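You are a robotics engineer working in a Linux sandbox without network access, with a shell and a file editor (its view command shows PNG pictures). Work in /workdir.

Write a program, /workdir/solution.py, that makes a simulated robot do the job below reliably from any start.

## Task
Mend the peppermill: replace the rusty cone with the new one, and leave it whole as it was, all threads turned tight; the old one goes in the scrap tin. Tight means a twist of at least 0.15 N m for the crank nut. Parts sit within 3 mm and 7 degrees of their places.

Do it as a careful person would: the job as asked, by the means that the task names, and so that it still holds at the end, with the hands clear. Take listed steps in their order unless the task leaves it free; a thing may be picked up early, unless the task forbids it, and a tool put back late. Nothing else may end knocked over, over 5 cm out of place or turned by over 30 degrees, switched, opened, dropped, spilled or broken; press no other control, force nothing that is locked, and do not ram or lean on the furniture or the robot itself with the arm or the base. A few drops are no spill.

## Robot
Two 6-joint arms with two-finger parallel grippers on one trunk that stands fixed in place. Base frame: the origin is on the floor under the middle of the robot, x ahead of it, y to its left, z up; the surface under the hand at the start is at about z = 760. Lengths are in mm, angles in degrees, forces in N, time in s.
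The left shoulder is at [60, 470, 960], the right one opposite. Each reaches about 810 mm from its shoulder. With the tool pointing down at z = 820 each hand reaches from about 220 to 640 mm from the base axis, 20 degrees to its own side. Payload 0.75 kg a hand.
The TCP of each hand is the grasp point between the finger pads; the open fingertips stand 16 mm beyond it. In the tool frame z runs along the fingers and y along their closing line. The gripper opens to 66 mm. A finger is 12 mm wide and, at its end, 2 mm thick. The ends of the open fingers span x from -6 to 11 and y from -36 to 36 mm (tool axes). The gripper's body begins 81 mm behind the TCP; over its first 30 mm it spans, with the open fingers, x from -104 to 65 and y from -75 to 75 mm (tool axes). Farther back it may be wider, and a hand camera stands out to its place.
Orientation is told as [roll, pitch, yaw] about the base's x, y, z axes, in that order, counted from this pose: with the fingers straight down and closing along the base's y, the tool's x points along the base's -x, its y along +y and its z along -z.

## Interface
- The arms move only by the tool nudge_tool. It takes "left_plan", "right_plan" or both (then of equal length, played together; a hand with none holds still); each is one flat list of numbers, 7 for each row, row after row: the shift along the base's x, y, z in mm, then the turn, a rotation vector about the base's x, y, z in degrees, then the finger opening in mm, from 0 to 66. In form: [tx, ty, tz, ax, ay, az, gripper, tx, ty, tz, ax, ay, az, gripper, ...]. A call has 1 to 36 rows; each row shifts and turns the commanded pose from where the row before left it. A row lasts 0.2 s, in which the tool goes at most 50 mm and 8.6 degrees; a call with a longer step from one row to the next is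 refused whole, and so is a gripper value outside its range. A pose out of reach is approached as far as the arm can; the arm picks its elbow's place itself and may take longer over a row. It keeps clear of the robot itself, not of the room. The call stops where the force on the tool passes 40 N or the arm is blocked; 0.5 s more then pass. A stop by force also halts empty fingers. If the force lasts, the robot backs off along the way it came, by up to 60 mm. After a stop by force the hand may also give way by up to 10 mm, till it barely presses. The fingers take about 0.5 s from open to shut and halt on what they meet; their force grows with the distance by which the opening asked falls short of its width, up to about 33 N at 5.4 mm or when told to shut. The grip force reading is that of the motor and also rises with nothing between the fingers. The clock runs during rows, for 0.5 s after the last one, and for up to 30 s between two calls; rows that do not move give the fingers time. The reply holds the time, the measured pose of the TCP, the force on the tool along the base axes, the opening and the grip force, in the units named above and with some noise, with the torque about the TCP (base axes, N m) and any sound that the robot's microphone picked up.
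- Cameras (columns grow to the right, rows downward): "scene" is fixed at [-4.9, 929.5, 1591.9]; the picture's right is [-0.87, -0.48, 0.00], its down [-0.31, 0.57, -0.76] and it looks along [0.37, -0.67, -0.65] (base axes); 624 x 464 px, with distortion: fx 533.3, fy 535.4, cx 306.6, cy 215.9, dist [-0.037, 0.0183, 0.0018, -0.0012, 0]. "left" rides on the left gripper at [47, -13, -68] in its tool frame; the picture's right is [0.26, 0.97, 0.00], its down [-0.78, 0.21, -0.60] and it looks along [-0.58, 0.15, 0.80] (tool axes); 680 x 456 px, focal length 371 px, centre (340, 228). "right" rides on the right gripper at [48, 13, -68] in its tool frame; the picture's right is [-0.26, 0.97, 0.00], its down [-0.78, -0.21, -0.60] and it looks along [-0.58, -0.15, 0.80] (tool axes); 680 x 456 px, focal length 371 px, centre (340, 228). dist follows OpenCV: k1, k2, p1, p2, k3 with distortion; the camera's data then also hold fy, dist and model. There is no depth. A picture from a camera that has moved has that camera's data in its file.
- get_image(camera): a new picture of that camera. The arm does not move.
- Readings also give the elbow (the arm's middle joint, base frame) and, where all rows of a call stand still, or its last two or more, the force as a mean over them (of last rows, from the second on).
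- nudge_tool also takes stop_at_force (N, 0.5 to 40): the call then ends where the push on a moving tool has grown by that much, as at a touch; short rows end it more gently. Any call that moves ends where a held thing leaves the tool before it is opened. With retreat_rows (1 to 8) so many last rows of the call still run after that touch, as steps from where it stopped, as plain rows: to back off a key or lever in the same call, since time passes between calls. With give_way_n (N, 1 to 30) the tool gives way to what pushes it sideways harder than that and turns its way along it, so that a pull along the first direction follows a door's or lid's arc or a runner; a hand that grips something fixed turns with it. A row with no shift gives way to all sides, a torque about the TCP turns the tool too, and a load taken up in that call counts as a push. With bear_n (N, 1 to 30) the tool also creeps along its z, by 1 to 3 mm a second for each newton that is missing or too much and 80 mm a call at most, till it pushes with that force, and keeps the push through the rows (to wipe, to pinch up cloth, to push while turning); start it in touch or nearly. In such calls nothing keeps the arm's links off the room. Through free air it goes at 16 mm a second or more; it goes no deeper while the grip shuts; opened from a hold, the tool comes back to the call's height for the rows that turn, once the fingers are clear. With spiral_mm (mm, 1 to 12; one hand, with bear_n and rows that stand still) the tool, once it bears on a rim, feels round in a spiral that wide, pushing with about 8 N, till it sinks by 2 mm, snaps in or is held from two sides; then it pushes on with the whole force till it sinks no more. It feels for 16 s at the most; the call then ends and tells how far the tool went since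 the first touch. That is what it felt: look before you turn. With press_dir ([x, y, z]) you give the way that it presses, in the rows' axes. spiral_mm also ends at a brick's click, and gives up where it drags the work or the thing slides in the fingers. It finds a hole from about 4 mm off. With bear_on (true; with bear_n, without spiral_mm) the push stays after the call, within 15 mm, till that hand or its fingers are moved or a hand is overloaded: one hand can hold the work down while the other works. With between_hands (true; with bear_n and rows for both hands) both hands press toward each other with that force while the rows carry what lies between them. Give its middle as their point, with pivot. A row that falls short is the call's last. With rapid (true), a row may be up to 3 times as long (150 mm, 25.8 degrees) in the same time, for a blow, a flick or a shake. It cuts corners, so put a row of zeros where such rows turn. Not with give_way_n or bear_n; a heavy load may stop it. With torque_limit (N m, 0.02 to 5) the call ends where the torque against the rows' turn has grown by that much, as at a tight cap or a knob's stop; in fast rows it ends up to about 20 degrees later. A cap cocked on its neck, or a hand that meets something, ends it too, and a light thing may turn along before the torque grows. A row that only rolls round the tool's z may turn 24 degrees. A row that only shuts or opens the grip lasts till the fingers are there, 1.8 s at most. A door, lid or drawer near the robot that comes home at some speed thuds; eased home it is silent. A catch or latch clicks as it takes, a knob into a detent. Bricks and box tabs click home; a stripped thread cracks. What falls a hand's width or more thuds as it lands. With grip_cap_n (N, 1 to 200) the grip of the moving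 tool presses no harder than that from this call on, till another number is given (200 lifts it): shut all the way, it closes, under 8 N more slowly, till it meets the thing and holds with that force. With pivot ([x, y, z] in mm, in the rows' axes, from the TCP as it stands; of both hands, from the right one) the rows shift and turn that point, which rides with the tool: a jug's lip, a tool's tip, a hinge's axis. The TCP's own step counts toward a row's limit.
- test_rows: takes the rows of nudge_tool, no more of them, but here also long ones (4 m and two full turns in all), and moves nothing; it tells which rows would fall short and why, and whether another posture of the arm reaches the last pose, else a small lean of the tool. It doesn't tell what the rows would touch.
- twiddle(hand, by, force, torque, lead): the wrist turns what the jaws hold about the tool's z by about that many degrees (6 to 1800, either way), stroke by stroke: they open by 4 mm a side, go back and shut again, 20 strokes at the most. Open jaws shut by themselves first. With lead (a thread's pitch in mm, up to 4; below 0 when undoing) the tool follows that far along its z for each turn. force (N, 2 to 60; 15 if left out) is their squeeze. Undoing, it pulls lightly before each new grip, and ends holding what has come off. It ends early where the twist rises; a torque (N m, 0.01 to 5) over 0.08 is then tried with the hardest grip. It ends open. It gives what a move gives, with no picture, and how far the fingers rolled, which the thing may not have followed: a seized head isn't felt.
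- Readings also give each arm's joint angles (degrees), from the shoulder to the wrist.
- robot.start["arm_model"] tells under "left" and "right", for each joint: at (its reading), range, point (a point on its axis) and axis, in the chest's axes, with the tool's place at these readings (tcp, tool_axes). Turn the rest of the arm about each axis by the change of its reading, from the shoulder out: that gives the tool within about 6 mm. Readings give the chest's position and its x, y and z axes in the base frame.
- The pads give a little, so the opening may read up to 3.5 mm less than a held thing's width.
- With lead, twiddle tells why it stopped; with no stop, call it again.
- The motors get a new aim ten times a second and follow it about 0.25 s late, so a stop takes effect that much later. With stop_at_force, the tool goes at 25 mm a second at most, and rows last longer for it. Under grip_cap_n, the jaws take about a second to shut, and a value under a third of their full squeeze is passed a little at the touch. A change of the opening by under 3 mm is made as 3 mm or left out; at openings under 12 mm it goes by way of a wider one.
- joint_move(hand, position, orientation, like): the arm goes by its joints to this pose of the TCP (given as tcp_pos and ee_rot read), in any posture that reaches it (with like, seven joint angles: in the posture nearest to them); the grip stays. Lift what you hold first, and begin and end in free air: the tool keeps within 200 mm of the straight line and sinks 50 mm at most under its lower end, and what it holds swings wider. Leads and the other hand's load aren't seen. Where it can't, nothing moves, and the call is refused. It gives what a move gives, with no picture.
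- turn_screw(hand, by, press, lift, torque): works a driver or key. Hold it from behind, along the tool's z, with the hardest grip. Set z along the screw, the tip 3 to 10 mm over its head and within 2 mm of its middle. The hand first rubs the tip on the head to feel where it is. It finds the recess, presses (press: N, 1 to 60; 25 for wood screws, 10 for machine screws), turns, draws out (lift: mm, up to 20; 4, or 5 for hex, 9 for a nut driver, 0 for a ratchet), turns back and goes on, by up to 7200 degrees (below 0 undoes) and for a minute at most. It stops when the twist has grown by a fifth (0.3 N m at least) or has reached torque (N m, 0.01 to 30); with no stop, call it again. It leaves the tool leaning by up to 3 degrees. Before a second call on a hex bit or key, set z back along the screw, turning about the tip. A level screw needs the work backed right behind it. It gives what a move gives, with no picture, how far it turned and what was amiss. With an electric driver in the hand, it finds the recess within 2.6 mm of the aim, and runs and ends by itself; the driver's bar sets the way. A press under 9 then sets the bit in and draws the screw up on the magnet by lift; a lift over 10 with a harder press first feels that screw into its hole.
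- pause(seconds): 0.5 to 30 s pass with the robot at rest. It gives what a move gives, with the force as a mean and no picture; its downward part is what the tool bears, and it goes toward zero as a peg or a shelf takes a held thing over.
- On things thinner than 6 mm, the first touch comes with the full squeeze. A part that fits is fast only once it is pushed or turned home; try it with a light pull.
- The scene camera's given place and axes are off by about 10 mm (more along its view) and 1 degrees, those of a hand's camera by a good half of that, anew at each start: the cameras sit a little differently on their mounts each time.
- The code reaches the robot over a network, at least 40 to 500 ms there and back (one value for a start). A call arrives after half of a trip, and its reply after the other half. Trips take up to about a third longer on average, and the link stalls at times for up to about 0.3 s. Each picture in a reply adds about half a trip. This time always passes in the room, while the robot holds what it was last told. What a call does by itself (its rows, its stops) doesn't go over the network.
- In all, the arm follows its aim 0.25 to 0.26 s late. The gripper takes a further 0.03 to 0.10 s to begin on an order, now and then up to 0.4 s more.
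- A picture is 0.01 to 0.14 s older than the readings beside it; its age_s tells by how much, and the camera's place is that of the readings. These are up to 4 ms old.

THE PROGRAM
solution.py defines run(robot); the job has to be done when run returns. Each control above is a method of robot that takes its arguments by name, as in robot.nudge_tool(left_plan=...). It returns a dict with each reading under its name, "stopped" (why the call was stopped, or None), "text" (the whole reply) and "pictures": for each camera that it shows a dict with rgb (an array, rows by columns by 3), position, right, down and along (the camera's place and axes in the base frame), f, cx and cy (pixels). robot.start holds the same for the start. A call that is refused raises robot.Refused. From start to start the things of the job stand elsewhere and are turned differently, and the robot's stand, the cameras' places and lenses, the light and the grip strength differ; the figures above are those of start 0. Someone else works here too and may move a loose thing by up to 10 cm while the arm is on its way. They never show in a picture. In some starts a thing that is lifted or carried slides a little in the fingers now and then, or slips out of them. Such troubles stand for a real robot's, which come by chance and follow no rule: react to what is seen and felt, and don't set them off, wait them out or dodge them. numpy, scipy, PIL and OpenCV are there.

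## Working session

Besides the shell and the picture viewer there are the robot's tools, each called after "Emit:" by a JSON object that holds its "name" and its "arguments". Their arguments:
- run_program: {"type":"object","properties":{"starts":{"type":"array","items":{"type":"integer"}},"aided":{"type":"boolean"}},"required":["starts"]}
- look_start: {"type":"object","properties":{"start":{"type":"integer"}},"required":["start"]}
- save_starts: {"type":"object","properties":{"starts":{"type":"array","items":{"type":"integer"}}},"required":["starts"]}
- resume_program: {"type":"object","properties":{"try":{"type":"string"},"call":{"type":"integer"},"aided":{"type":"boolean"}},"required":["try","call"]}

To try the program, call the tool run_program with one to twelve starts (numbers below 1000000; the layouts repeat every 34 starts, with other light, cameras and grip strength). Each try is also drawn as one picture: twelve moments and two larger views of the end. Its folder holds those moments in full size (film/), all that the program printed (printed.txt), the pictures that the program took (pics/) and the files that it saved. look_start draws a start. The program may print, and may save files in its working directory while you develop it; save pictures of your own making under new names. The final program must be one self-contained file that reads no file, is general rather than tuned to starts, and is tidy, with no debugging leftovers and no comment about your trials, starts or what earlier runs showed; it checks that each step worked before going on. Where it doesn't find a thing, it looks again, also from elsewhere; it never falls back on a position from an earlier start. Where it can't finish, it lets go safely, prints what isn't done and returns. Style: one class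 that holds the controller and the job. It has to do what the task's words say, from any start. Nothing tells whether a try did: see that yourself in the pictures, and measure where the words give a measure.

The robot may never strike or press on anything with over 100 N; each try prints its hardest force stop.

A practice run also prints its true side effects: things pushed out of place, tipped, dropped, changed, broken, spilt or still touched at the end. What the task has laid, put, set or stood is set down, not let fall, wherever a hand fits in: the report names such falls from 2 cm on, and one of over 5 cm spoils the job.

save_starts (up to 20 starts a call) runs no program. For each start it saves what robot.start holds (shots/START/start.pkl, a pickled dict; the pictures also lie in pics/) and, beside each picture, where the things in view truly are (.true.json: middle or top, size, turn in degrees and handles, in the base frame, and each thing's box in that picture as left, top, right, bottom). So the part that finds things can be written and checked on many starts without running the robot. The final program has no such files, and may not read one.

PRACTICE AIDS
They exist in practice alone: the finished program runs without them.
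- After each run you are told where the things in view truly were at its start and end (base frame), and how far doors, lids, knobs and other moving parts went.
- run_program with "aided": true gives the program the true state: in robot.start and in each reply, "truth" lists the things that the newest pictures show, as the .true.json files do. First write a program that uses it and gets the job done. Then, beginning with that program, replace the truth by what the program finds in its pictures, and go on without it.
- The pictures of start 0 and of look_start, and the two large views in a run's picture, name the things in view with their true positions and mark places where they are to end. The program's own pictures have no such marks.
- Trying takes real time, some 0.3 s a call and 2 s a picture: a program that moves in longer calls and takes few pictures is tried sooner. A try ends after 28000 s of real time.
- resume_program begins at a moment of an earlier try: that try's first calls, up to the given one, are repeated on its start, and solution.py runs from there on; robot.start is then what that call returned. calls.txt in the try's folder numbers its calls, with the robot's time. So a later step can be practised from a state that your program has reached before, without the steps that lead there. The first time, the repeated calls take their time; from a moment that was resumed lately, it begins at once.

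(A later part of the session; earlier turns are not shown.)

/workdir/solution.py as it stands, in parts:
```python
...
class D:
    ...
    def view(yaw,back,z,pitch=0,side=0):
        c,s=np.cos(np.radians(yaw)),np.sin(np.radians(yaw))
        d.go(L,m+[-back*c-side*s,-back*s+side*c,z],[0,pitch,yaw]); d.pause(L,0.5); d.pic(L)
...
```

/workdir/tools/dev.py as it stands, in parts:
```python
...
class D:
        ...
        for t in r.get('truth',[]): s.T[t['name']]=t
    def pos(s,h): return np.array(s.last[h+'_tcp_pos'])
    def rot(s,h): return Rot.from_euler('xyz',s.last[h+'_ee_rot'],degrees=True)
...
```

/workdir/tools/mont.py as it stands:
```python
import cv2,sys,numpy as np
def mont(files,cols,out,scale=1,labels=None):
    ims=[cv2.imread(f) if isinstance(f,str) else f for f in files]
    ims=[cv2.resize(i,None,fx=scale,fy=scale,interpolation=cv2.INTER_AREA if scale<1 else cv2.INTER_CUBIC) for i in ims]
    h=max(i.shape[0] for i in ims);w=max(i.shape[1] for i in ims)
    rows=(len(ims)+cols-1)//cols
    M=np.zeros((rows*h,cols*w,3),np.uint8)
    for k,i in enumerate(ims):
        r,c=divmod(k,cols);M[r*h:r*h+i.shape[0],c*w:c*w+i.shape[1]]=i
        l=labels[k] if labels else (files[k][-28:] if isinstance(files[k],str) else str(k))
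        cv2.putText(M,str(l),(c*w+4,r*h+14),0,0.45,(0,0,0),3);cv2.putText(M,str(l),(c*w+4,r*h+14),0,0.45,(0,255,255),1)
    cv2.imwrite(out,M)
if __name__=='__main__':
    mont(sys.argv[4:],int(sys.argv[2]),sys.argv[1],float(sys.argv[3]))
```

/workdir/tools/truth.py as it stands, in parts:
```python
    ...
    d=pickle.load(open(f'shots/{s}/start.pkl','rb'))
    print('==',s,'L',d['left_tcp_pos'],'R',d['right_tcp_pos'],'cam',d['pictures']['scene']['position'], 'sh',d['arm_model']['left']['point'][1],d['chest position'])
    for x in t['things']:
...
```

View /workdir/v/a.png

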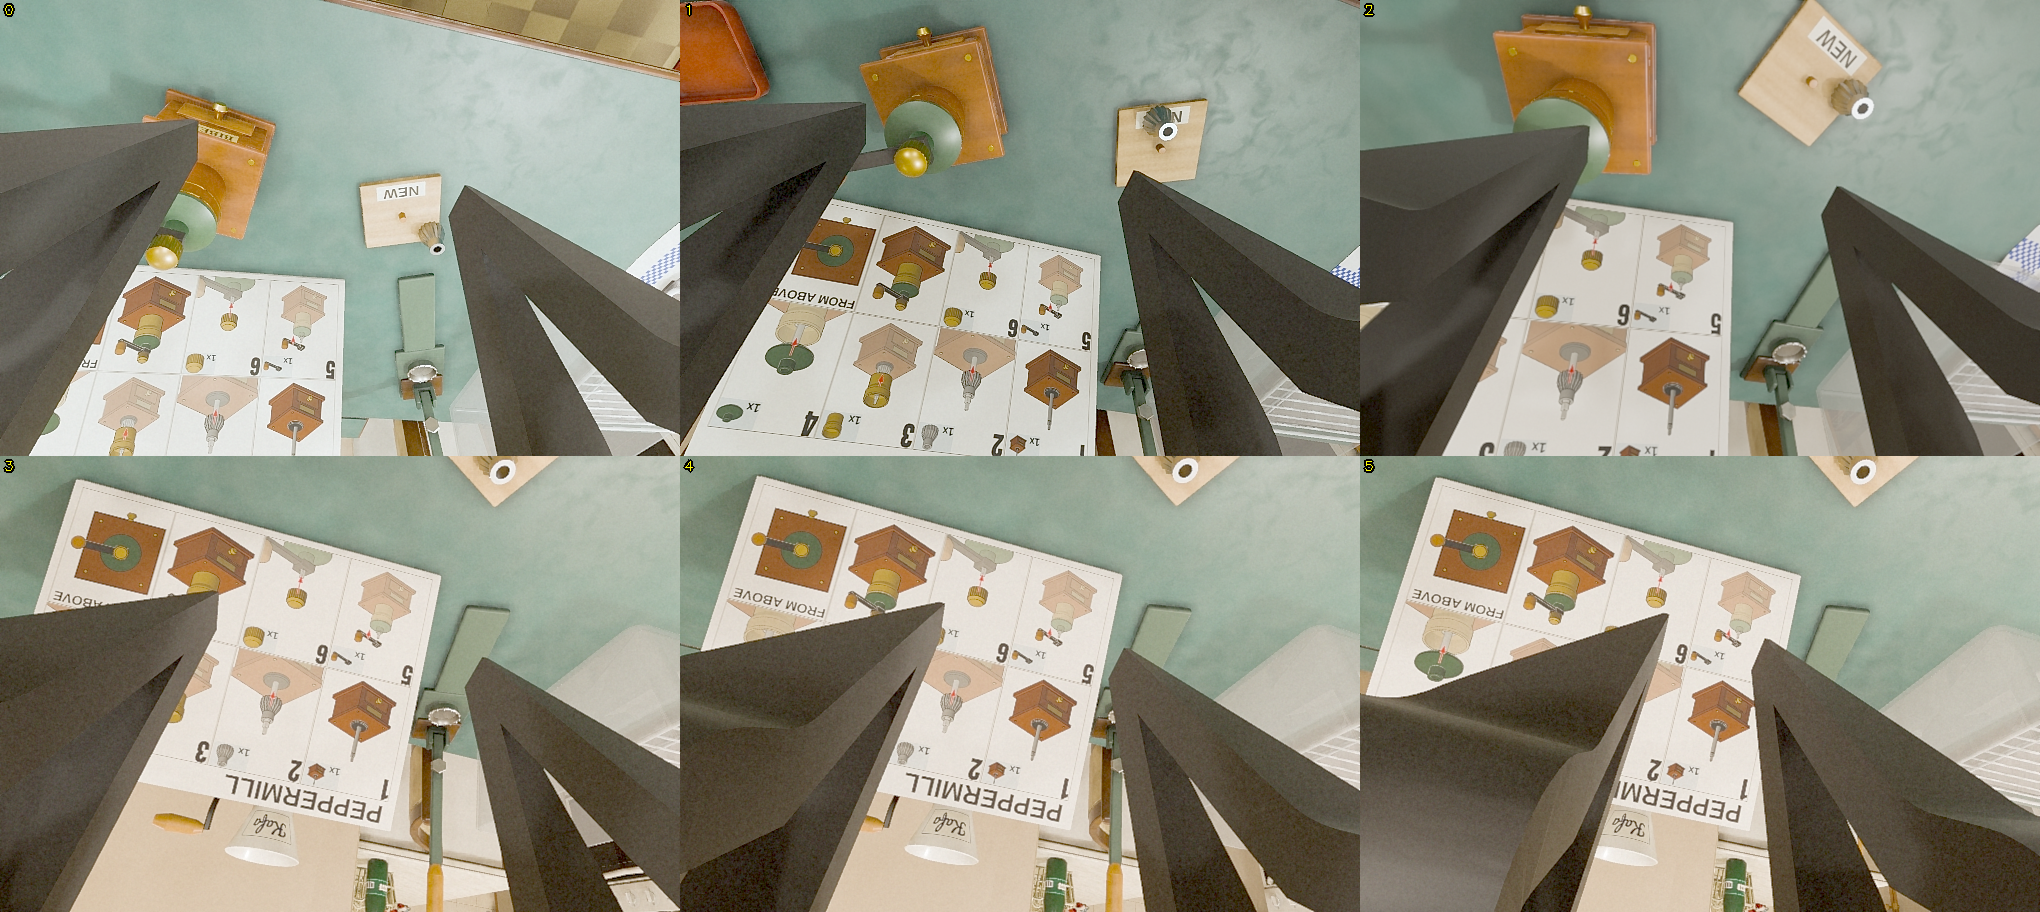

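```bash
cd /workdir; cat > tools/vis.py <<'E'
import cv2
import numpy as np
from scipy.spatial import ConvexHull
from scipy.spatial.transform import Rotation

DOWN = np.diag([-1.0, 1.0, -1.0])

def pose(position=(0, 0, 0), rotation=None):
    matrix = np.eye(4)
    matrix[:3, 3] = position
    if rotation is not None:
        matrix[:3, :3] = rotation
    return matrix

def turn(vector):
    return Rotation.from_rotvec(vector, degrees=True).as_matrix()

def angles(rotation):
    return Rotation.from_matrix(rotation).as_rotvec(degrees=True)

def carry(matrix, points):
    return np.asarray(points, float) @ matrix[:3, :3].T + matrix[:3, 3]

inv = np.linalg.inv

def solid(points):
    hull = ConvexHull(points)
    first = np.repeat(np.arange(len(hull.simplices)), 3)
    second = hull.neighbors.ravel()
    ends = hull.simplices[:, [[1, 2], [0, 2], [0, 1]]].reshape(-1, 2)
    bend = np.sum(hull.equations[first, :3] * hull.equations[second, :3], axis=1)
    keep = (first < second) & (bend < 0.9999)
    return dict(planes=np.unique(hull.equations.round(5), axis=0), ends=hull.points[ends[keep]],
                sides=hull.equations[np.stack([first, second], 1)[keep]], sharp=bend[keep] < 0.8)

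def lathe(profile, x=0.0, y=0.0, n=40):
    arc = np.linspace(0, 2 * np.pi, n, endpoint=False)
    return solid([(x + r * np.cos(a), y + r * np.sin(a), z) for r, z in profile for a in arc])

def box(xs, ys, zs):
    return solid([(x, y, z) for x in xs for y in ys for z in zs])

def hidden(points, eye, solids, slack=0.4):
    out = np.zeros(len(points), bool)
    for body in solids:
        normals, offsets = body["planes"][:, :3], body["planes"][:, 3] + slack
        here, there = points @ normals.T + offsets, eye @ normals.T + offsets
        with np.errstate(divide="ignore", invalid="ignore"):
            cross = here / (here - there)
        enter = np.where(here > 0, np.where(there > 0, 2, cross), 0).max(1)
        leave = np.where((here <= 0) & (there > 0), cross, 1).min(1)
        out |= enter < leave
    return out

def outline(solids, eye, spacing):
    points, tangents = [], []
    for body in solids:
        facing = body["sides"] @ np.append(eye, 1) > 0
        shown = (facing[:, 0] != facing[:, 1]) | (facing.all(1) & body["sharp"])
        a, b = body["ends"][shown].transpose(1, 0, 2)
        length = np.linalg.norm(b - a, axis=1)
        count = np.diff(np.round(np.append(0, np.cumsum(length)) / spacing)).astype(int)
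        edge = np.repeat(np.arange(len(a)), count)
        share = (np.arange(len(edge)) - np.repeat(np.cumsum(count) - count, count) + 0.5) / count[edge]
        points.append(a[edge] + (b - a)[edge] * share[:, None])
        tangents.append(((b - a) / length[:, None])[edge])
    points, tangents = np.vstack(points), np.vstack(tangents)
    seen = ~hidden(points, eye, solids)
    return points[seen], tangents[seen]

def prepare(picture):
    lab = cv2.cvtColor((np.asarray(picture["rgb"], np.float32) / 255) ** 0.8, cv2.COLOR_RGB2Lab)
    smooth = cv2.GaussianBlur(lab * np.float32([1, 1.4, 1.4]), (0, 0), 0.9)
    slopes = [cv2.Sobel(smooth, -1, dx, 1 - dx, scale=1 / 8) for dx in (1, 0)]
    return dict(rgb=picture["rgb"], lab=lab, slopes=slopes, f=picture["f"],
                centre=np.array([picture["cx"], picture["cy"]]) - 0.5, free=np.ones(lab.shape[:2], np.uint8))

def project(view, points):
    return view["f"] * points[..., :2] / np.maximum(points[..., 2:], 1) + view["centre"]

def sample(image, pixels):
    pixels = pixels.astype(np.float32)
    return cv2.remap(image, pixels[..., 0], pixels[..., 1], cv2.INTER_LINEAR)

def contour(view, solids, place, gap=3):
    spacing = gap * np.linalg.norm(place[:3, 3]) / view["f"]
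    points, tangents = outline(solids, inv(place)[:3, 3], spacing)
    pixels = project(view, carry(place, points))
    ahead = project(view, carry(place, points + 0.1 * tangents)) - pixels
    normals = ahead[:, ::-1] * [1, -1] / (np.linalg.norm(ahead, axis=1, keepdims=True) + 1e-9)
    h, w = view["free"].shape
    inside = ((pixels > 3) & (pixels < [w - 4, h - 4])).all(1)
    inside[inside] = view["free"][tuple(pixels[inside].round().astype(int).T[::-1])] > 0
    return points[inside], pixels[inside], normals[inside]

def edge_peaks(view, pixels, normals, reach):
    steps = np.arange(-reach - 1, reach + 2.0)
    line = pixels[:, None] + steps[:, None] * normals[:, None]
    gx, gy = (sample(g, line) for g in view["slopes"])
    nx, ny = normals.T[:, :, None, None]
    across = np.linalg.norm(gx * nx + gy * ny, axis=2)
    along = np.linalg.norm(gx * ny - gy * nx, axis=2)
    left, middle, right = across[:, :-2], across[:, 1:-1], across[:, 2:]
    peak = (middle > left) & (middle >= right) & (sample(view["free"], line)[:, 1:-1] > 0)
    offset = steps[1:-1] + np.where(peak, 0.5 * (left - right) / (left + right - 2 * middle - 1e-6), 0)
    strength = np.maximum(middle - 1.5 * along[:, 1:-1] - 0.3, 0) * peak
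    return offset, strength / (strength + 1.5)

def shifted(place, step):
    return place @ pose(step[:3], turn(step[3:]))

def refine(view, solids, guess, spread, reaches=(12, 6, 3), start=None):
    place = guess if start is None else start
    stiffness = np.diag(1 / np.square(spread))
    for reach in reaches:
        points, pixels, normals = contour(view, solids, place)
        if len(points) < 12:
            return guess, 0.0
        offset, strength = edge_peaks(view, pixels, normals, reach)
        for width in np.geomspace(reach / 2, max(reach / 5, 0.7), 6):
            now = project(view, carry(place, points))
            moved = np.sum((now - pixels) * normals, 1)
            pull = strength * np.exp(-0.5 * ((offset - moved[:, None]) / width) ** 2)
            total = pull.sum(1)
            error = (pull * offset).sum(1) / (total + 1e-9) - moved
            weight = total / (total + 0.3) * np.minimum(total, 1) ** 0.5 / (6 * width ** 2)
            slope = np.stack([np.sum((project(view, carry(shifted(place, 0.01 * e), points)) - now) * normals, 1)
                              for e in np.eye(6)], 1) / 0.01
            away = inv(guess) @ place
            away = np.append(away[:3, 3], angles(away[:3, :3]))
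            place = shifted(place, np.linalg.solve(slope.T * weight @ slope + stiffness,
                                                   slope.T * weight @ error - stiffness @ away))
    return place, float(total.mean())

def draw(view, solids, place, im=None, scale=1, colour=(0,255,255)):
    if im is None:
        im = cv2.resize((255*(view['rgb'][:,:,::-1]/255.)**.7).astype(np.uint8),None,fx=scale,fy=scale,interpolation=cv2.INTER_CUBIC)
    _, px, n = contour(view, solids, place)
    for p in px:
        q=((p+.5)*scale-.5).round().astype(int); cv2.circle(im,tuple(map(int,q)),1 if scale>1.5 else 0,colour,-1)
    return im

def campose(p):
    return pose(p['position'], Rotation.from_matrix(np.stack([p['right'],p['down'],p['along']],1)).as_matrix())
def toolpose(r,h):
    return pose(r[h+'_tcp_pos'], Rotation.from_euler('xyz',r[h+'_ee_rot'],degrees=True).as_matrix()@DOWN)
def load(f):
    import pickle
    d=pickle.load(open(f[:-4]+'.pkl','rb')); d['pic']['rgb']=cv2.imread(f)[:,:,::-1].copy()
    d['view']=prepare(d['pic']); d['cam']=campose(d['pic']); return d
E
cat > tools/fing.py <<'E'
import sys,glob,pickle; sys.path.insert(0,'tools')
from vis import *
from mont import mont
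from scipy.optimize import least_squares
from scipy.spatial import cKDTree
# silhouettes of the fingers by darkness
def sil(rgb):
    g=cv2.GaussianBlur(rgb.astype(np.float32),(0,0),0.8)
    v=g.max(2); ch=v-g.min(2)
    m=((v<55)&(ch<22)).astype(np.uint8)
    m=cv2.morphologyEx(m,cv2.MORPH_OPEN,np.ones((3,3)))
    n,l,st,_=cv2.connectedComponentsWithStats(m)
    m=np.isin(l,[i for i in range(1,n) if st[i,4]>8000]).astype(np.uint8)
    return m
ims=[]
for k,g in((18,66),(19,45),(20,24),(21,12),(22,0)):
    d=load(f'runs/006_start1/p{k}_left_g{g}.png'); m=sil(d['pic']['rgb'])
    cs,_=cv2.findContours(m,cv2.RETR_EXTERNAL,cv2.CHAIN_APPROX_NONE)
    print(g,[cv2.approxPolyDP(c,2.5,True)[:,0].tolist() for c in cs])
T=[]
for s in range(34):
    d=pickle.load(open(f'shots/{s}/start.pkl','rb'))
    T.append([(inv(toolpose(d,h))@campose(d['pictures'][h])) for h in('left','right')])
print(np.mean(T,0).round(4))
E
python3 tools/fing.py
```

```text
66 [[[482, 202], [465, 233], [515, 455], [621, 455], [601, 418], [639, 409], [644, 414], [643, 419], [649, 419], [679, 449], [679, 313]], [[212, 137], [0, 162], [0, 455], [67, 454], [67, 445], [71, 446], [79, 423], [84, 421], [82, 418], [93, 404], [135, 323], [135, 315], [150, 294], [155, 281], [153, 274], [162, 272], [165, 262], [161, 258], [168, 250], [168, 243], [162, 241], [172, 229], [170, 223], [175, 221], [179, 224], [182, 220], [186, 223], [186, 218], [196, 207], [193, 201], [198, 197], [191, 190], [199, 190], [194, 185], [200, 184], [193, 180], [193, 169], [199, 162], [200, 149], [197, 148]]]
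45 [[[444, 192], [429, 221], [429, 229], [421, 232], [418, 246], [425, 233], [431, 235], [432, 246], [425, 251], [425, 257], [433, 253], [436, 266], [426, 271], [424, 296], [442, 304], [456, 392], [466, 427], [463, 435], [467, 455], [574, 455], [509, 321], [585, 413], [585, 420], [589, 419], [608, 441], [634, 455], [679, 455], [679, 335], [451, 192]], [[260, 147], [0, 200], [0, 416], [5, 417], [0, 426], [0, 455], [129, 455], [234, 217], [232, 215], [215, 234], [212, 227], [216, 224], [213, 219], [219, 216], [219, 203], [224, 201], [221, 195], [227, 188], [225, 183], [259, 152]]]
24 [[[401, 194], [402, 200], [396, 205], [400, 221], [394, 226], [398, 278], [402, 280], [400, 301], [405, 309], [403, 317], [408, 319], [404, 334], [410, 350], [407, 352], [407, 374], [416, 413], [413, 426], [418, 429], [414, 430], [416, 455], [524, 455], [487, 363], [528, 426], [571, 455], [679, 455], [679, 374], [666, 368], [679, 365], [679, 361], [646, 343], [447, 209], [445, 204], [422, 195], [411, 186]], [[306, 159], [43, 241], [53, 249], [70, 253], [69, 257], [18, 249], [0, 241], [0, 385], [12, 388], [19, 385], [21, 390], [25, 385], [29, 389], [33, 385], [37, 391], [38, 382], [43, 391], [55, 394], [56, 389], [63, 392], [76, 407], [90, 403], [96, 412], [100, 410], [104, 414], [105, 411], [109, 416], [115, 413], [116, 418], [144, 425], [164, 375], [179, 351], [179, 344], [192, 332], [191, 327], [201, 322], [196, 319], [212, 309], [212, 301], [231, 295], [238, 289]]]
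12 [[[383, 179], [381, 193], [377, 194], [378, 209], [371, 220], [374, 284], [379, 289], [375, 292], [378, 295], [375, 300], [381, 303], [383, 310], [378, 311], [380, 322], [387, 328], [383, 334], [385, 345], [381, 359], [390, 357], [383, 366], [387, 370], [379, 370], [386, 387], [382, 394], [383, 403], [379, 404], [381, 426], [386, 424], [389, 427], [382, 434], [387, 440], [382, 440], [383, 455], [495, 455], [488, 427], [530, 455], [679, 455], [679, 366], [665, 369], [663, 362], [638, 354], [605, 334], [483, 246], [474, 236], [441, 215], [445, 203], [437, 213]], [[330, 167], [322, 166], [113, 253], [114, 257], [136, 262], [149, 270], [175, 275], [174, 280], [149, 272], [139, 273], [125, 267], [90, 262], [48, 249], [25, 249], [0, 259], [0, 385], [8, 385], [15, 390], [13, 385], [20, 383], [28, 394], [29, 388], [44, 388], [48, 392], [60, 390], [61, 394], [69, 394], [72, 398], [76, 394], [83, 398], [87, 396], [94, 402], [91, 405], [100, 403], [100, 410], [116, 414], [118, 411], [122, 416], [125, 411], [137, 422], [134, 425], [127, 423], [135, 433], [138, 429], [142, 432], [140, 437], [148, 438], [143, 431], [146, 429], [155, 437], [149, 441], [145, 454], [136, 455], [253, 455], [274, 378], [279, 374], [278, 364], [288, 338], [294, 307], [299, 307], [295, 300], [318, 211], [324, 202]]]
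0 [[[27, 403], [75, 413], [77, 418], [81, 414], [84, 420], [92, 418], [95, 426], [99, 424], [104, 428], [107, 425], [106, 430], [110, 429], [116, 435], [130, 436], [131, 440], [124, 445], [121, 443], [121, 448], [114, 446], [116, 455], [366, 455], [371, 445], [374, 452], [383, 449], [383, 455], [458, 455], [457, 444], [472, 455], [679, 455], [679, 368], [604, 351], [578, 339], [435, 228], [446, 198], [436, 220], [430, 225], [365, 179], [359, 171], [319, 190], [185, 268], [216, 282], [186, 279], [146, 268], [134, 270], [114, 282], [75, 323]]]
[[[ 2.56000e-01 -7.75700e-01 -5.76900e-01  4.75957e+01]
  [ 9.66700e-01  2.05600e-01  1.52500e-01 -1.25051e+01]
  [ 4.00000e-04 -5.96700e-01  8.02500e-01 -6.80366e+01]
  [ 0.00000e+00  0.00000e+00  0.00000e+00  1.00000e+00]]

 [[-2.55900e-01 -7.75700e-01 -5.76900e-01  4.74972e+01]
  [ 9.66700e-01 -2.05100e-01 -1.53000e-01  1.25078e+01]
  [ 4.00000e-04 -5.96800e-01  8.02400e-01 -6.77192e+01]
  [ 0.00000e+00  0.00000e+00  0.00000e+00  1.00000e+00]]]
```

```bash
cd /workdir; cat > tools/fing.py <<'E'
import sys,glob,pickle; sys.path.insert(0,'tools')
from vis import *
from mont import mont
from scipy.optimize import least_squares
C0=np.array([[.256,-.7757,-.5769,47.55],[.9667,.2053,.1527,-12.5],[0,-.5967,.8025,-67.9],[0,0,0,1]])
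C0[:3,:3]=Rotation.from_matrix(C0[:3,:3]).as_matrix()
d=load('runs/006_start1/p18_left_g66.png'); V=d['view']
obs={66:{-1:[(218,135),(216,172),(0,162),(68,455)],1:[(484,201),(466,231),(679,313),(514,455)]},
45:{-1:[(263,147),(263,185),(0,200),None],1:[(450,192),(430,223),(679,335),(467,455)]},
24:{-1:[(308,158),None,(30,243),None],1:[(411,183),(392,212),(646,343),(415,455)]}}
def res(x):
    C=inv(pose(x[:3])@C0); r=[]
    P=np.array([[x[3],x[4],16],[x[5],0,16],[x[6],x[7],-20],[x[8],0,-20]])
    for g,o in obs.items():
        for s,q in o.items():
            p=project(V,carry(C,P*[1,s,1]+[0,s*g/2,0]))
            for i in(0,1):
                if q[i]: r+=list(p[i]-q[i])
                if q[i+2]:
                    t=p[i+2]-p[i];t/=np.linalg.norm(t);e=np.array(q[i+2])-p[i];r.append(t[0]*e[1]-t[1]*e[0])
    return r+[x[0]*.1]
s=least_squares(res,[0,0,0,6,2,-6,12,15,-12]);print(s.x.round(2),np.round(s.fun,1))
im=[cv2.imread(f'runs/006_start1/p{k}_left_g{g}.png') for k,g in((18,66),(20,24),(21,12))]
mont([(255*(i[100:300,180:540]/255.)**.5).astype(np.uint8) for i in im],3,'v/a.png',1.8)
E
python3 tools/fing.py
```

```text
[ 1.000e-02 -1.870e+00  5.950e+00  9.030e+00  9.000e-02 -8.100e-01
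  1.545e+01  1.855e+01 -7.110e+00] [-5.  -0.1  2.  -5.1  1.3 12.8  0.6 -1.2  0.4  0.3 -0.7 11.4 -2.5 -0.8
  0.5 -7.6 -1.8 -4.4 -1.5  0.2 -0.7 -1.   2.6 -1.8 -0.8 -0.5 -5.9 -2.2
  1.  -1.   1.5 -6.   0. ]
```

View /workdir/v/a.png

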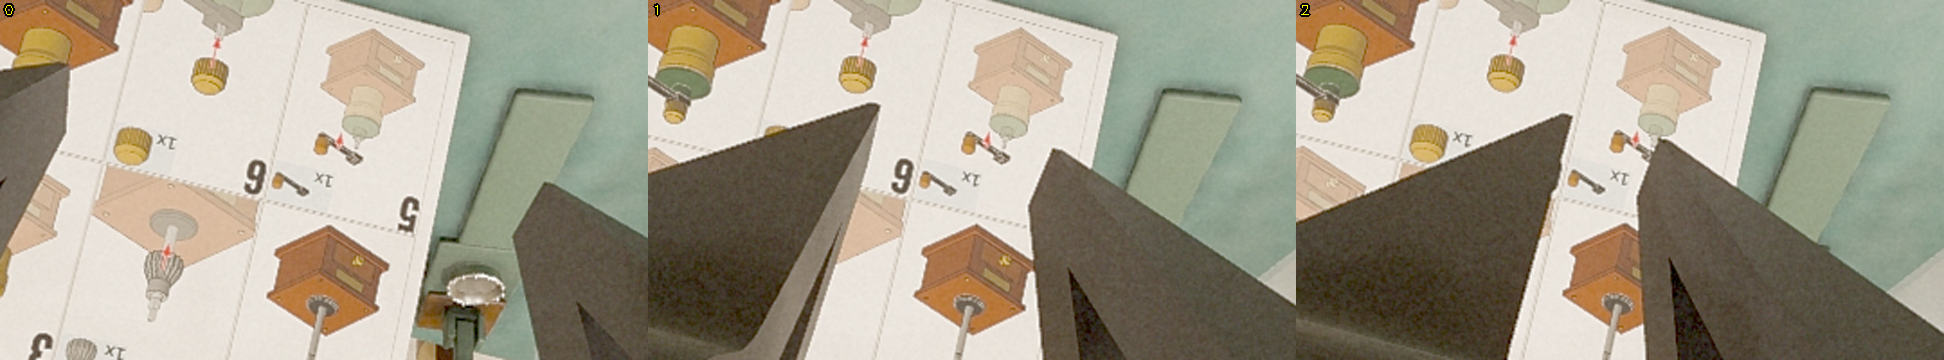

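```bash
cd /workdir; cat > tools/fing.py <<'E'
import sys,glob,pickle; sys.path.insert(0,'tools')
from vis import *
from mont import mont
from scipy.optimize import least_squares
from scipy.sparse import lil_matrix
np.set_printoptions(suppress=True,linewidth=150)
C0=np.array([[.256,-.7757,-.5769,47.55],[.9667,.2053,.1527,-12.5],[0,-.5967,.8025,-67.9],[0,0,0,1]])
C0[:3,:3]=Rotation.from_matrix(C0[:3,:3]).as_matrix()
I=[]
for j,s in enumerate((1,2,3)):
    for k,g in((18,66),(19,45),(20,24),(21,12)):
        d=load(f'runs/006_start{s}/p{k}_left_g{g}.png'); I.append((s,g,d['view']))
for s in range(34):
    d=pickle.load(open(f'shots/{s}/start.pkl','rb')); I.append((s,66,prepare(d['pictures']['left'])))
# per finger: A(x,y) B(x,y) A2(x,y) B2(x,y)
g0=np.array([9,0,-.8,0,15.5,18.5,-7,0, 9,0,-.8,0,15.5,18.5,-7,0.])
def segs(G,g):
    P=[];Q=[]
    for s,q in((-1,G[:8]),(1,G[8:])):
        f=lambda x,y,z:np.array([x,s*(g/2+y),z])
        A,B,A2,B2=f(q[0],q[1],16),f(q[2],q[3],16),f(q[4],q[5],-20),f(q[6],q[7],-20)
        L=[(A,A2,np.linspace(.12,.8,30))]
        if s==1 or g>50: L+=[(A,B,np.linspace(.15,.85,12)),(B,B2,np.linspace(.08,1,30))]
        for a,b,t in L:
            P.append(a+(b-a)*t[:,None]);Q.append(np.tile((b-a)/np.linalg.norm(b-a),(len(t),1)))
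    return np.vstack(P),np.vstack(Q)
cam=np.zeros((34,6))
def T(c): return inv(pose(c[:3])@C0@pose((0,0,0),turn(c[3:])))
def pix(V,G,g,c):
    P,Q=segs(G,g);M=T(c);p=project(V,carry(M,P));a=project(V,carry(M,P+.1*Q))-p
    return p,a[:,::-1]*[1,-1]/np.linalg.norm(a,axis=1,keepdims=True)
# coarse
for s,g,V in I[12:]:
    best=(-1,)
    mag=[cv2.GaussianBlur(x[:,:,0],(0,0),2) for x in V['slopes']]
    for dz in range(-12,13,2):
        p,n=pix(V,g0,66,np.array([0,0,dz,0,0,0.]))
        sh=np.stack(np.meshgrid(np.arange(-60,61,2),np.arange(-60,61,2)),-1).reshape(-1,1,2)
        r=np.abs(sample(mag[0],p+sh)*n[:,0]+sample(mag[1],p+sh)*n[:,1]); sc=(r/(r+1)).mean(1); k=sc.argmax()
        if sc[k]>best[0]: best=(sc[k],dz,p+sh[k])
    cam[s,:3]=least_squares(lambda c:(pix(V,g0,66,np.r_[c,0,0,0])[0]-best[2]).ravel(),[0,0,0]).x
G=g0.copy()
for reach in(12,8,5,3,3):
    O=[]
    for s,g,V in I:
        p,n=pix(V,G,g,cam[s]);o,st=edge_peaks(V,p,n,reach);k=(st*np.exp(-.5*(o/reach)**2)).argmax(1);r=np.arange(len(p))
        O.append((p+n*o[r,k][:,None],n,(st[r,k]>.4)*1.))
    def res(x):
        c=x[16:].reshape(34,6)
        r=[np.sum((pix(V,x[:16],g,c[s])[0]-t)*n,1)*w for (s,g,V),(t,n,w) in zip(I,O)]
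        return np.concatenate(r+[(c/[4,4,4,.5,.5,.5]).ravel()*1.0,(x[:16]-g0)*.05])
    x0=np.r_[G,cam.ravel()];S=lil_matrix((len(res(x0)),len(x0)));S[:,:16]=1;i=0
    for (s,g,V),(t,n,w) in zip(I,O): S[i:i+len(t),16+6*s:22+6*s]=1;i+=len(t)
    for k in range(204): S[i+k,16+k]=1
    sol=least_squares(res,x0,jac_sparsity=S,loss='soft_l1',f_scale=.7,max_nfev=25,x_scale='jac');G=sol.x[:16];cam=sol.x[16:].reshape(34,6)
    print(reach,np.median(abs(sol.fun)),np.sqrt(np.mean(sol.fun**2)),G.round(2))
print(cam.mean(0).round(2),cam.std(0).round(2));print(cam[:8].round(2))
pickle.dump((G,cam),open('tools/fing.pkl','wb'))
ims=[]
for s,g,V in I[:12:2]:
    im=(255*(V['rgb'][:,:,::-1]/255.)**.5).astype(np.uint8).copy()
    for p in pix(V,G,g,cam[s])[0]: cv2.circle(im,tuple(map(int,p.round())),1,(0,0,255),-1)
    ims.append(im[90:400])
mont(ims,3,'v/a.png',.9)
E
time python3 tools/fing.py
```

```text
12 0.13459645510899898 1.7273015326027046 [  9.79  -0.03  -0.76  -0.15  16.23  17.75 -12.91   2.92   9.34   0.13  -0.91   0.06  15.4   20.25 -12.31   2.8 ]
8 0.10210133195173537 1.1340153162709783 [  9.63   0.2   -0.95   0.07  16.14  17.58 -13.81   3.52   9.32   0.13  -1.     0.06  16.01  18.12 -13.61   3.58]
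5 0.0872883350056072 0.717578232093067 [  9.68   0.15  -0.91   0.03  16.18  17.57 -14.21   3.65   9.33   0.17  -1.07   0.11  15.92  18.53 -13.66   3.63]
3 0.0805508367866201 0.5716517818724566 [  9.68   0.13  -0.88   0.02  16.2   17.56 -14.29   3.65   9.34   0.18  -1.07   0.13  15.93  18.62 -13.71   3.69]
3 0.07943164423785345 0.5362120631703509 [  9.7    0.06  -0.84  -0.06  16.18  17.6  -14.31   3.59   9.38   0.24  -1.03   0.19  16.01  18.55 -13.66   3.75]
[-0.38 -0.19  0.62 -0.32 -0.   -0.06] [3.64 4.23 6.84 2.18 1.07 0.53]
[[-1.03  6.14  4.29  0.22 -0.03 -0.64]
 [ 1.03 -1.96  3.36  0.23 -0.22 -0.33]
 [-0.83  3.47  1.2   0.29 -0.38  0.24]
 [ 1.98 -4.32 -7.83 -0.24 -0.46 -0.06]
 [-0.4   3.18 -6.12  0.12 -0.04 -0.2 ]
 [-3.68  0.53  9.54 -0.16 -0.06 -0.69]
 [-4.96  5.19 11.53  0.11 -0.19 -0.35]
 [-3.13  7.07 -1.16  0.4  -0.4   0.13]]
real	0m36.990s
user	0m37.194s
sys	0m1.759s
```

View /workdir/v/a.png

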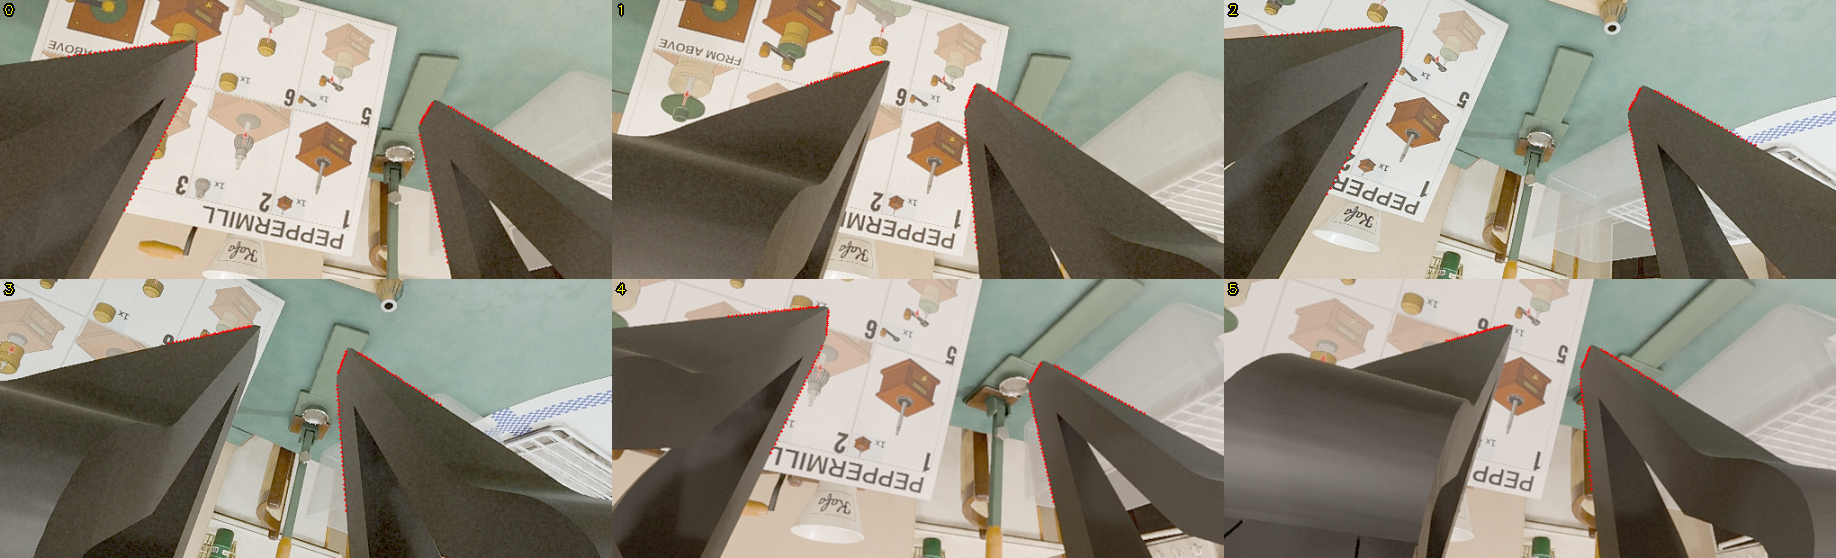

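```bash
cd /workdir; cat >> tools/vis.py <<'E'

C0=np.array([[.256,-.7757,-.5769,47.55],[.9667,.2053,.1527,-12.5],[0,-.5967,.8025,-67.9],[0,0,0,1]])
C0[:3,:3]=Rotation.from_matrix(C0[:3,:3]).as_matrix()
FINGER=np.array([[9.5,0.1,16],[-1,0,16],[16.1,18,-20],[-14,3.6,-20]])
def finger_mask(view,mount,gap):
    m=np.zeros(view['free'].shape,np.uint8)
    A,B,A2,B2=FINGER
    pts=np.array([A,B,A+(A2-A)*1.6,B+(B2-B)*2,[18,3.6,-42],[-25,50,-50],[24,40,-30]])
    for s in(-1,1):
        p=project(view,carry(inv(mount),pts*[1,s,1]+[0,s*gap/2,0]))
        cv2.fillConvexPoly(m,cv2.convexHull(p.round().astype(np.int32)),1)
    view['free']=1-cv2.dilate(m,np.ones((9,9)))
def slide(view,solids,place,reach,step=2):
    _,px,n=contour(view,solids,place,5)
    g=np.arange(-reach,reach+1,step); sh=np.stack(np.meshgrid(g,g),-1).reshape(-1,1,2)
    gx,gy=(sample(cv2.GaussianBlur(x,(0,0),step*.6),px+sh) for x in view['slopes'])
    a=np.linalg.norm(gx*n[:,:1]+gy*n[:,1:],axis=2);b=np.linalg.norm(gx*n[:,1:]-gy*n[:,:1],axis=2)
    r=np.maximum(a-1.5*b-.2,0); sc=(r/(r+1)*sample(view['free'],px+sh)).mean(1); k=sc.argmax()
    c=px.mean(0); ray=lambda q:(lambda v:v/np.linalg.norm(v))(np.append((q-view['centre'])/view['f'],1))
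    ax=np.cross(ray(c),ray(c+sh[k,0]))
    return pose((0,0,0),turn(np.degrees(ax)))@place,sc[k]
E
cat > tools/geo.py <<'E'
import sys,glob,pickle; sys.path.insert(0,'tools')
from vis import *
from mont import mont
from scipy.spatial import cKDTree
np.set_printoptions(suppress=True,linewidth=150)
def bundle(I,P,model,fixed=(),reaches=(8,5,3,2,2),spread=(30,30,30,20,20,20),pw=.3):
    keys=[k for k in P if k not in fixed];P0=dict(P)
    for reach in reaches:
        S=model(P);Sd=[model({**P,k:P[k]+.1}) for k in keys]
        H=np.eye(len(keys))*pw;b=-pw*np.array([P[k]-P0[k] for k in keys]);R=[]
        for d in I:
            V=d['view'];pick=d.get('pick',lambda s:s)
            d['place'],d['sc']=refine(V,pick(S),d.get('guess',d['place']),d.get('spread',spread),(reach,reach),start=d['place'])
            pts,p,n=contour(V,pick(S),d['place'])
            if len(p)<20: continue
            o,st=edge_peaks(V,p,n,reach);k=(st*np.exp(-.5*(o/reach*2)**2)).argmax(1);r=np.arange(len(p))
            e=o[r,k];w=st[r,k]**2/(1+(e/(reach/3))**2);J=[]
            for s in Sd:
                q,t=outline(pick(s),inv(d['place'])[:3,3],.7);j=cKDTree(q).query(pts);ok=j[0]<.8;j=j[1]
                q=q[j]+t[j]*np.sum((pts-q[j])*t[j],1)[:,None]
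                J.append(np.clip(np.sum((project(V,carry(d['place'],q))-p)*n,1)*ok/.1,-8,8))
            J=np.stack(J,1);K=np.stack([np.sum((project(V,carry(shifted(d['place'],.01*x),pts))-p)*n,1)/.01 for x in np.eye(6)],1)
            KK=inv(K.T*w@K+6*np.diag(1/np.square(d.get('spread',spread))));JK=J.T*w@K
            H+=J.T*w@J-JK@KK@JK.T;b+=J.T*w@e-JK@KK@(K.T*w@e);R.append(np.sqrt((w*e*e).sum()/w.sum()))
        dx=np.linalg.solve(H,b)
        for k,x in zip(keys,dx):P[k]=round(float(P[k]+np.clip(x,-2,2)),2)
        print(reach,'rms',np.round(np.mean(R),2),'sc',np.round(np.mean([d['sc'] for d in I]),2))
    print(P);return P
E
cat > tools/millgeo.py <<'E'
import sys; sys.path.insert(0,'tools')
from geo import *
G,cams=pickle.load(open('tools/fing.pkl','rb'))
P=dict(pl=57,plz=8,bd=51,tp=55,tz0=70,tz=78,sc=45,h0=26,hz0=110,hz1=116,h1=30,lr=31,lz0=138,lz1=141,lz2=148,ln=10,hx=10,hy=10,aw=7,az0=162,az1=168,ae=72,kx=65,kr=11,kz=190,kt=7,nr=12,nz=184,nt=7,nz1=188,n0=170,nT=190)
def model(P):
    g=type('o',(),P);s=lambda a:(-a,a)
    return [box(s(g.pl),s(g.pl),(0,g.plz)),box(s(g.bd),s(g.bd),(g.plz-1,g.tz0+1)),box(s(g.tp),s(g.tp),(g.tz0,g.tz)),
     lathe([(g.h0,g.tz),(g.h0,g.hz0+2)]),lathe([(g.h0,g.hz0),(g.h1,g.hz1),(g.h1,g.lz0)]),lathe([(g.lr,g.lz0),(g.lr,g.lz1),(g.ln,g.lz2)]),lathe([(g.ln,g.lz2),(g.ln,160)]),
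     box(s(g.hx),s(g.hy),(160,g.n0)),box((g.hx,g.ae),s(g.aw),(g.az0,g.az1)),lathe([(g.kr,170),(g.kr,g.kz),(g.kt,195)],g.kx),lathe([(g.nr,g.n0),(g.nr,g.nz),(g.nt,g.nz1),(2,g.nT)])]+[lathe([(3,g.tz),(3,g.tz+.5)],a*g.sc,b*g.sc,12) for a in(-1,1) for b in(-1,1)]
if __name__=='__main__':
  I=[];S=model(P)
  for s in(1,2,3):
    for k in range(18):
        d=load(f'runs/006_start{s}/p{k:02d}_left.png');c=cams[s];d['s']=s;d['k']=k
        d['mount']=pose(c[:3])@C0@pose((0,0,0),turn(c[3:]));finger_mask(d['view'],d['mount'],66)
        t=d['truth']['brass hopper'];d['W']=pose(t['centre'][:2]+[760],turn([0,0,t['yaw']]));d['tool']=toolpose(d['last'],'left')
        d['place'],sc=slide(d['view'],S,inv(d['tool']@d['mount'])@d['W'],60)
        d['place'],d['sc']=refine(d['view'],S,d['place'],(10,10,10,4,4,4),(16,10,6));I.append(d)
  P=bundle(I,P,model,fixed=('lr','n0'),reaches=(8,6,4,3,2))
  S=model(P)
  mont([draw(d['view'],S,d['place']) for d in [I[i] for i in(1,4,10,11,25,45)]],3,'v/a.png',1)
  pickle.dump((P,[{k:v for k,v in d.items() if k not in('view','pic')} for d in I]),open('tools/mill.pkl','wb'))
E
time python3 tools/millgeo.py
```

```text
8 rms 1.26 sc 0.58
6 rms 0.84 sc 0.59
4 rms 0.63 sc 0.55
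3 rms 0.52 sc 0.54
2 rms 0.41 sc 0.54
{'pl': 56.68, 'plz': 7.47, 'bd': 49.71, 'tp': 54.55, 'tz0': 70.59, 'tz': 76.61, 'sc': 43.14, 'h0': 26.4, 'hz0': 115.05, 'hz1': 118.87, 'h1': 30.41, 'lr': 31, 'lz0': 137.24, 'lz1': 140.31, 'lz2': 147.58, 'ln': 9.96, 'hx': 9.82, 'hy': 9.76, 'aw': 5.79, 'az0': 160.5, 'az1': 164.73, 'ae': 74.37, 'kx': 66.04, 'kr': 10.71, 'kz': 190.66, 'kt': 6.33, 'nr': 11.73, 'nz': 183.93, 'nt': 7.44, 'nz1': 188.45, 'n0': 170, 'nT': 190.16}
real	4m53.206s
user	9m24.682s
sys	0m3.425s
```

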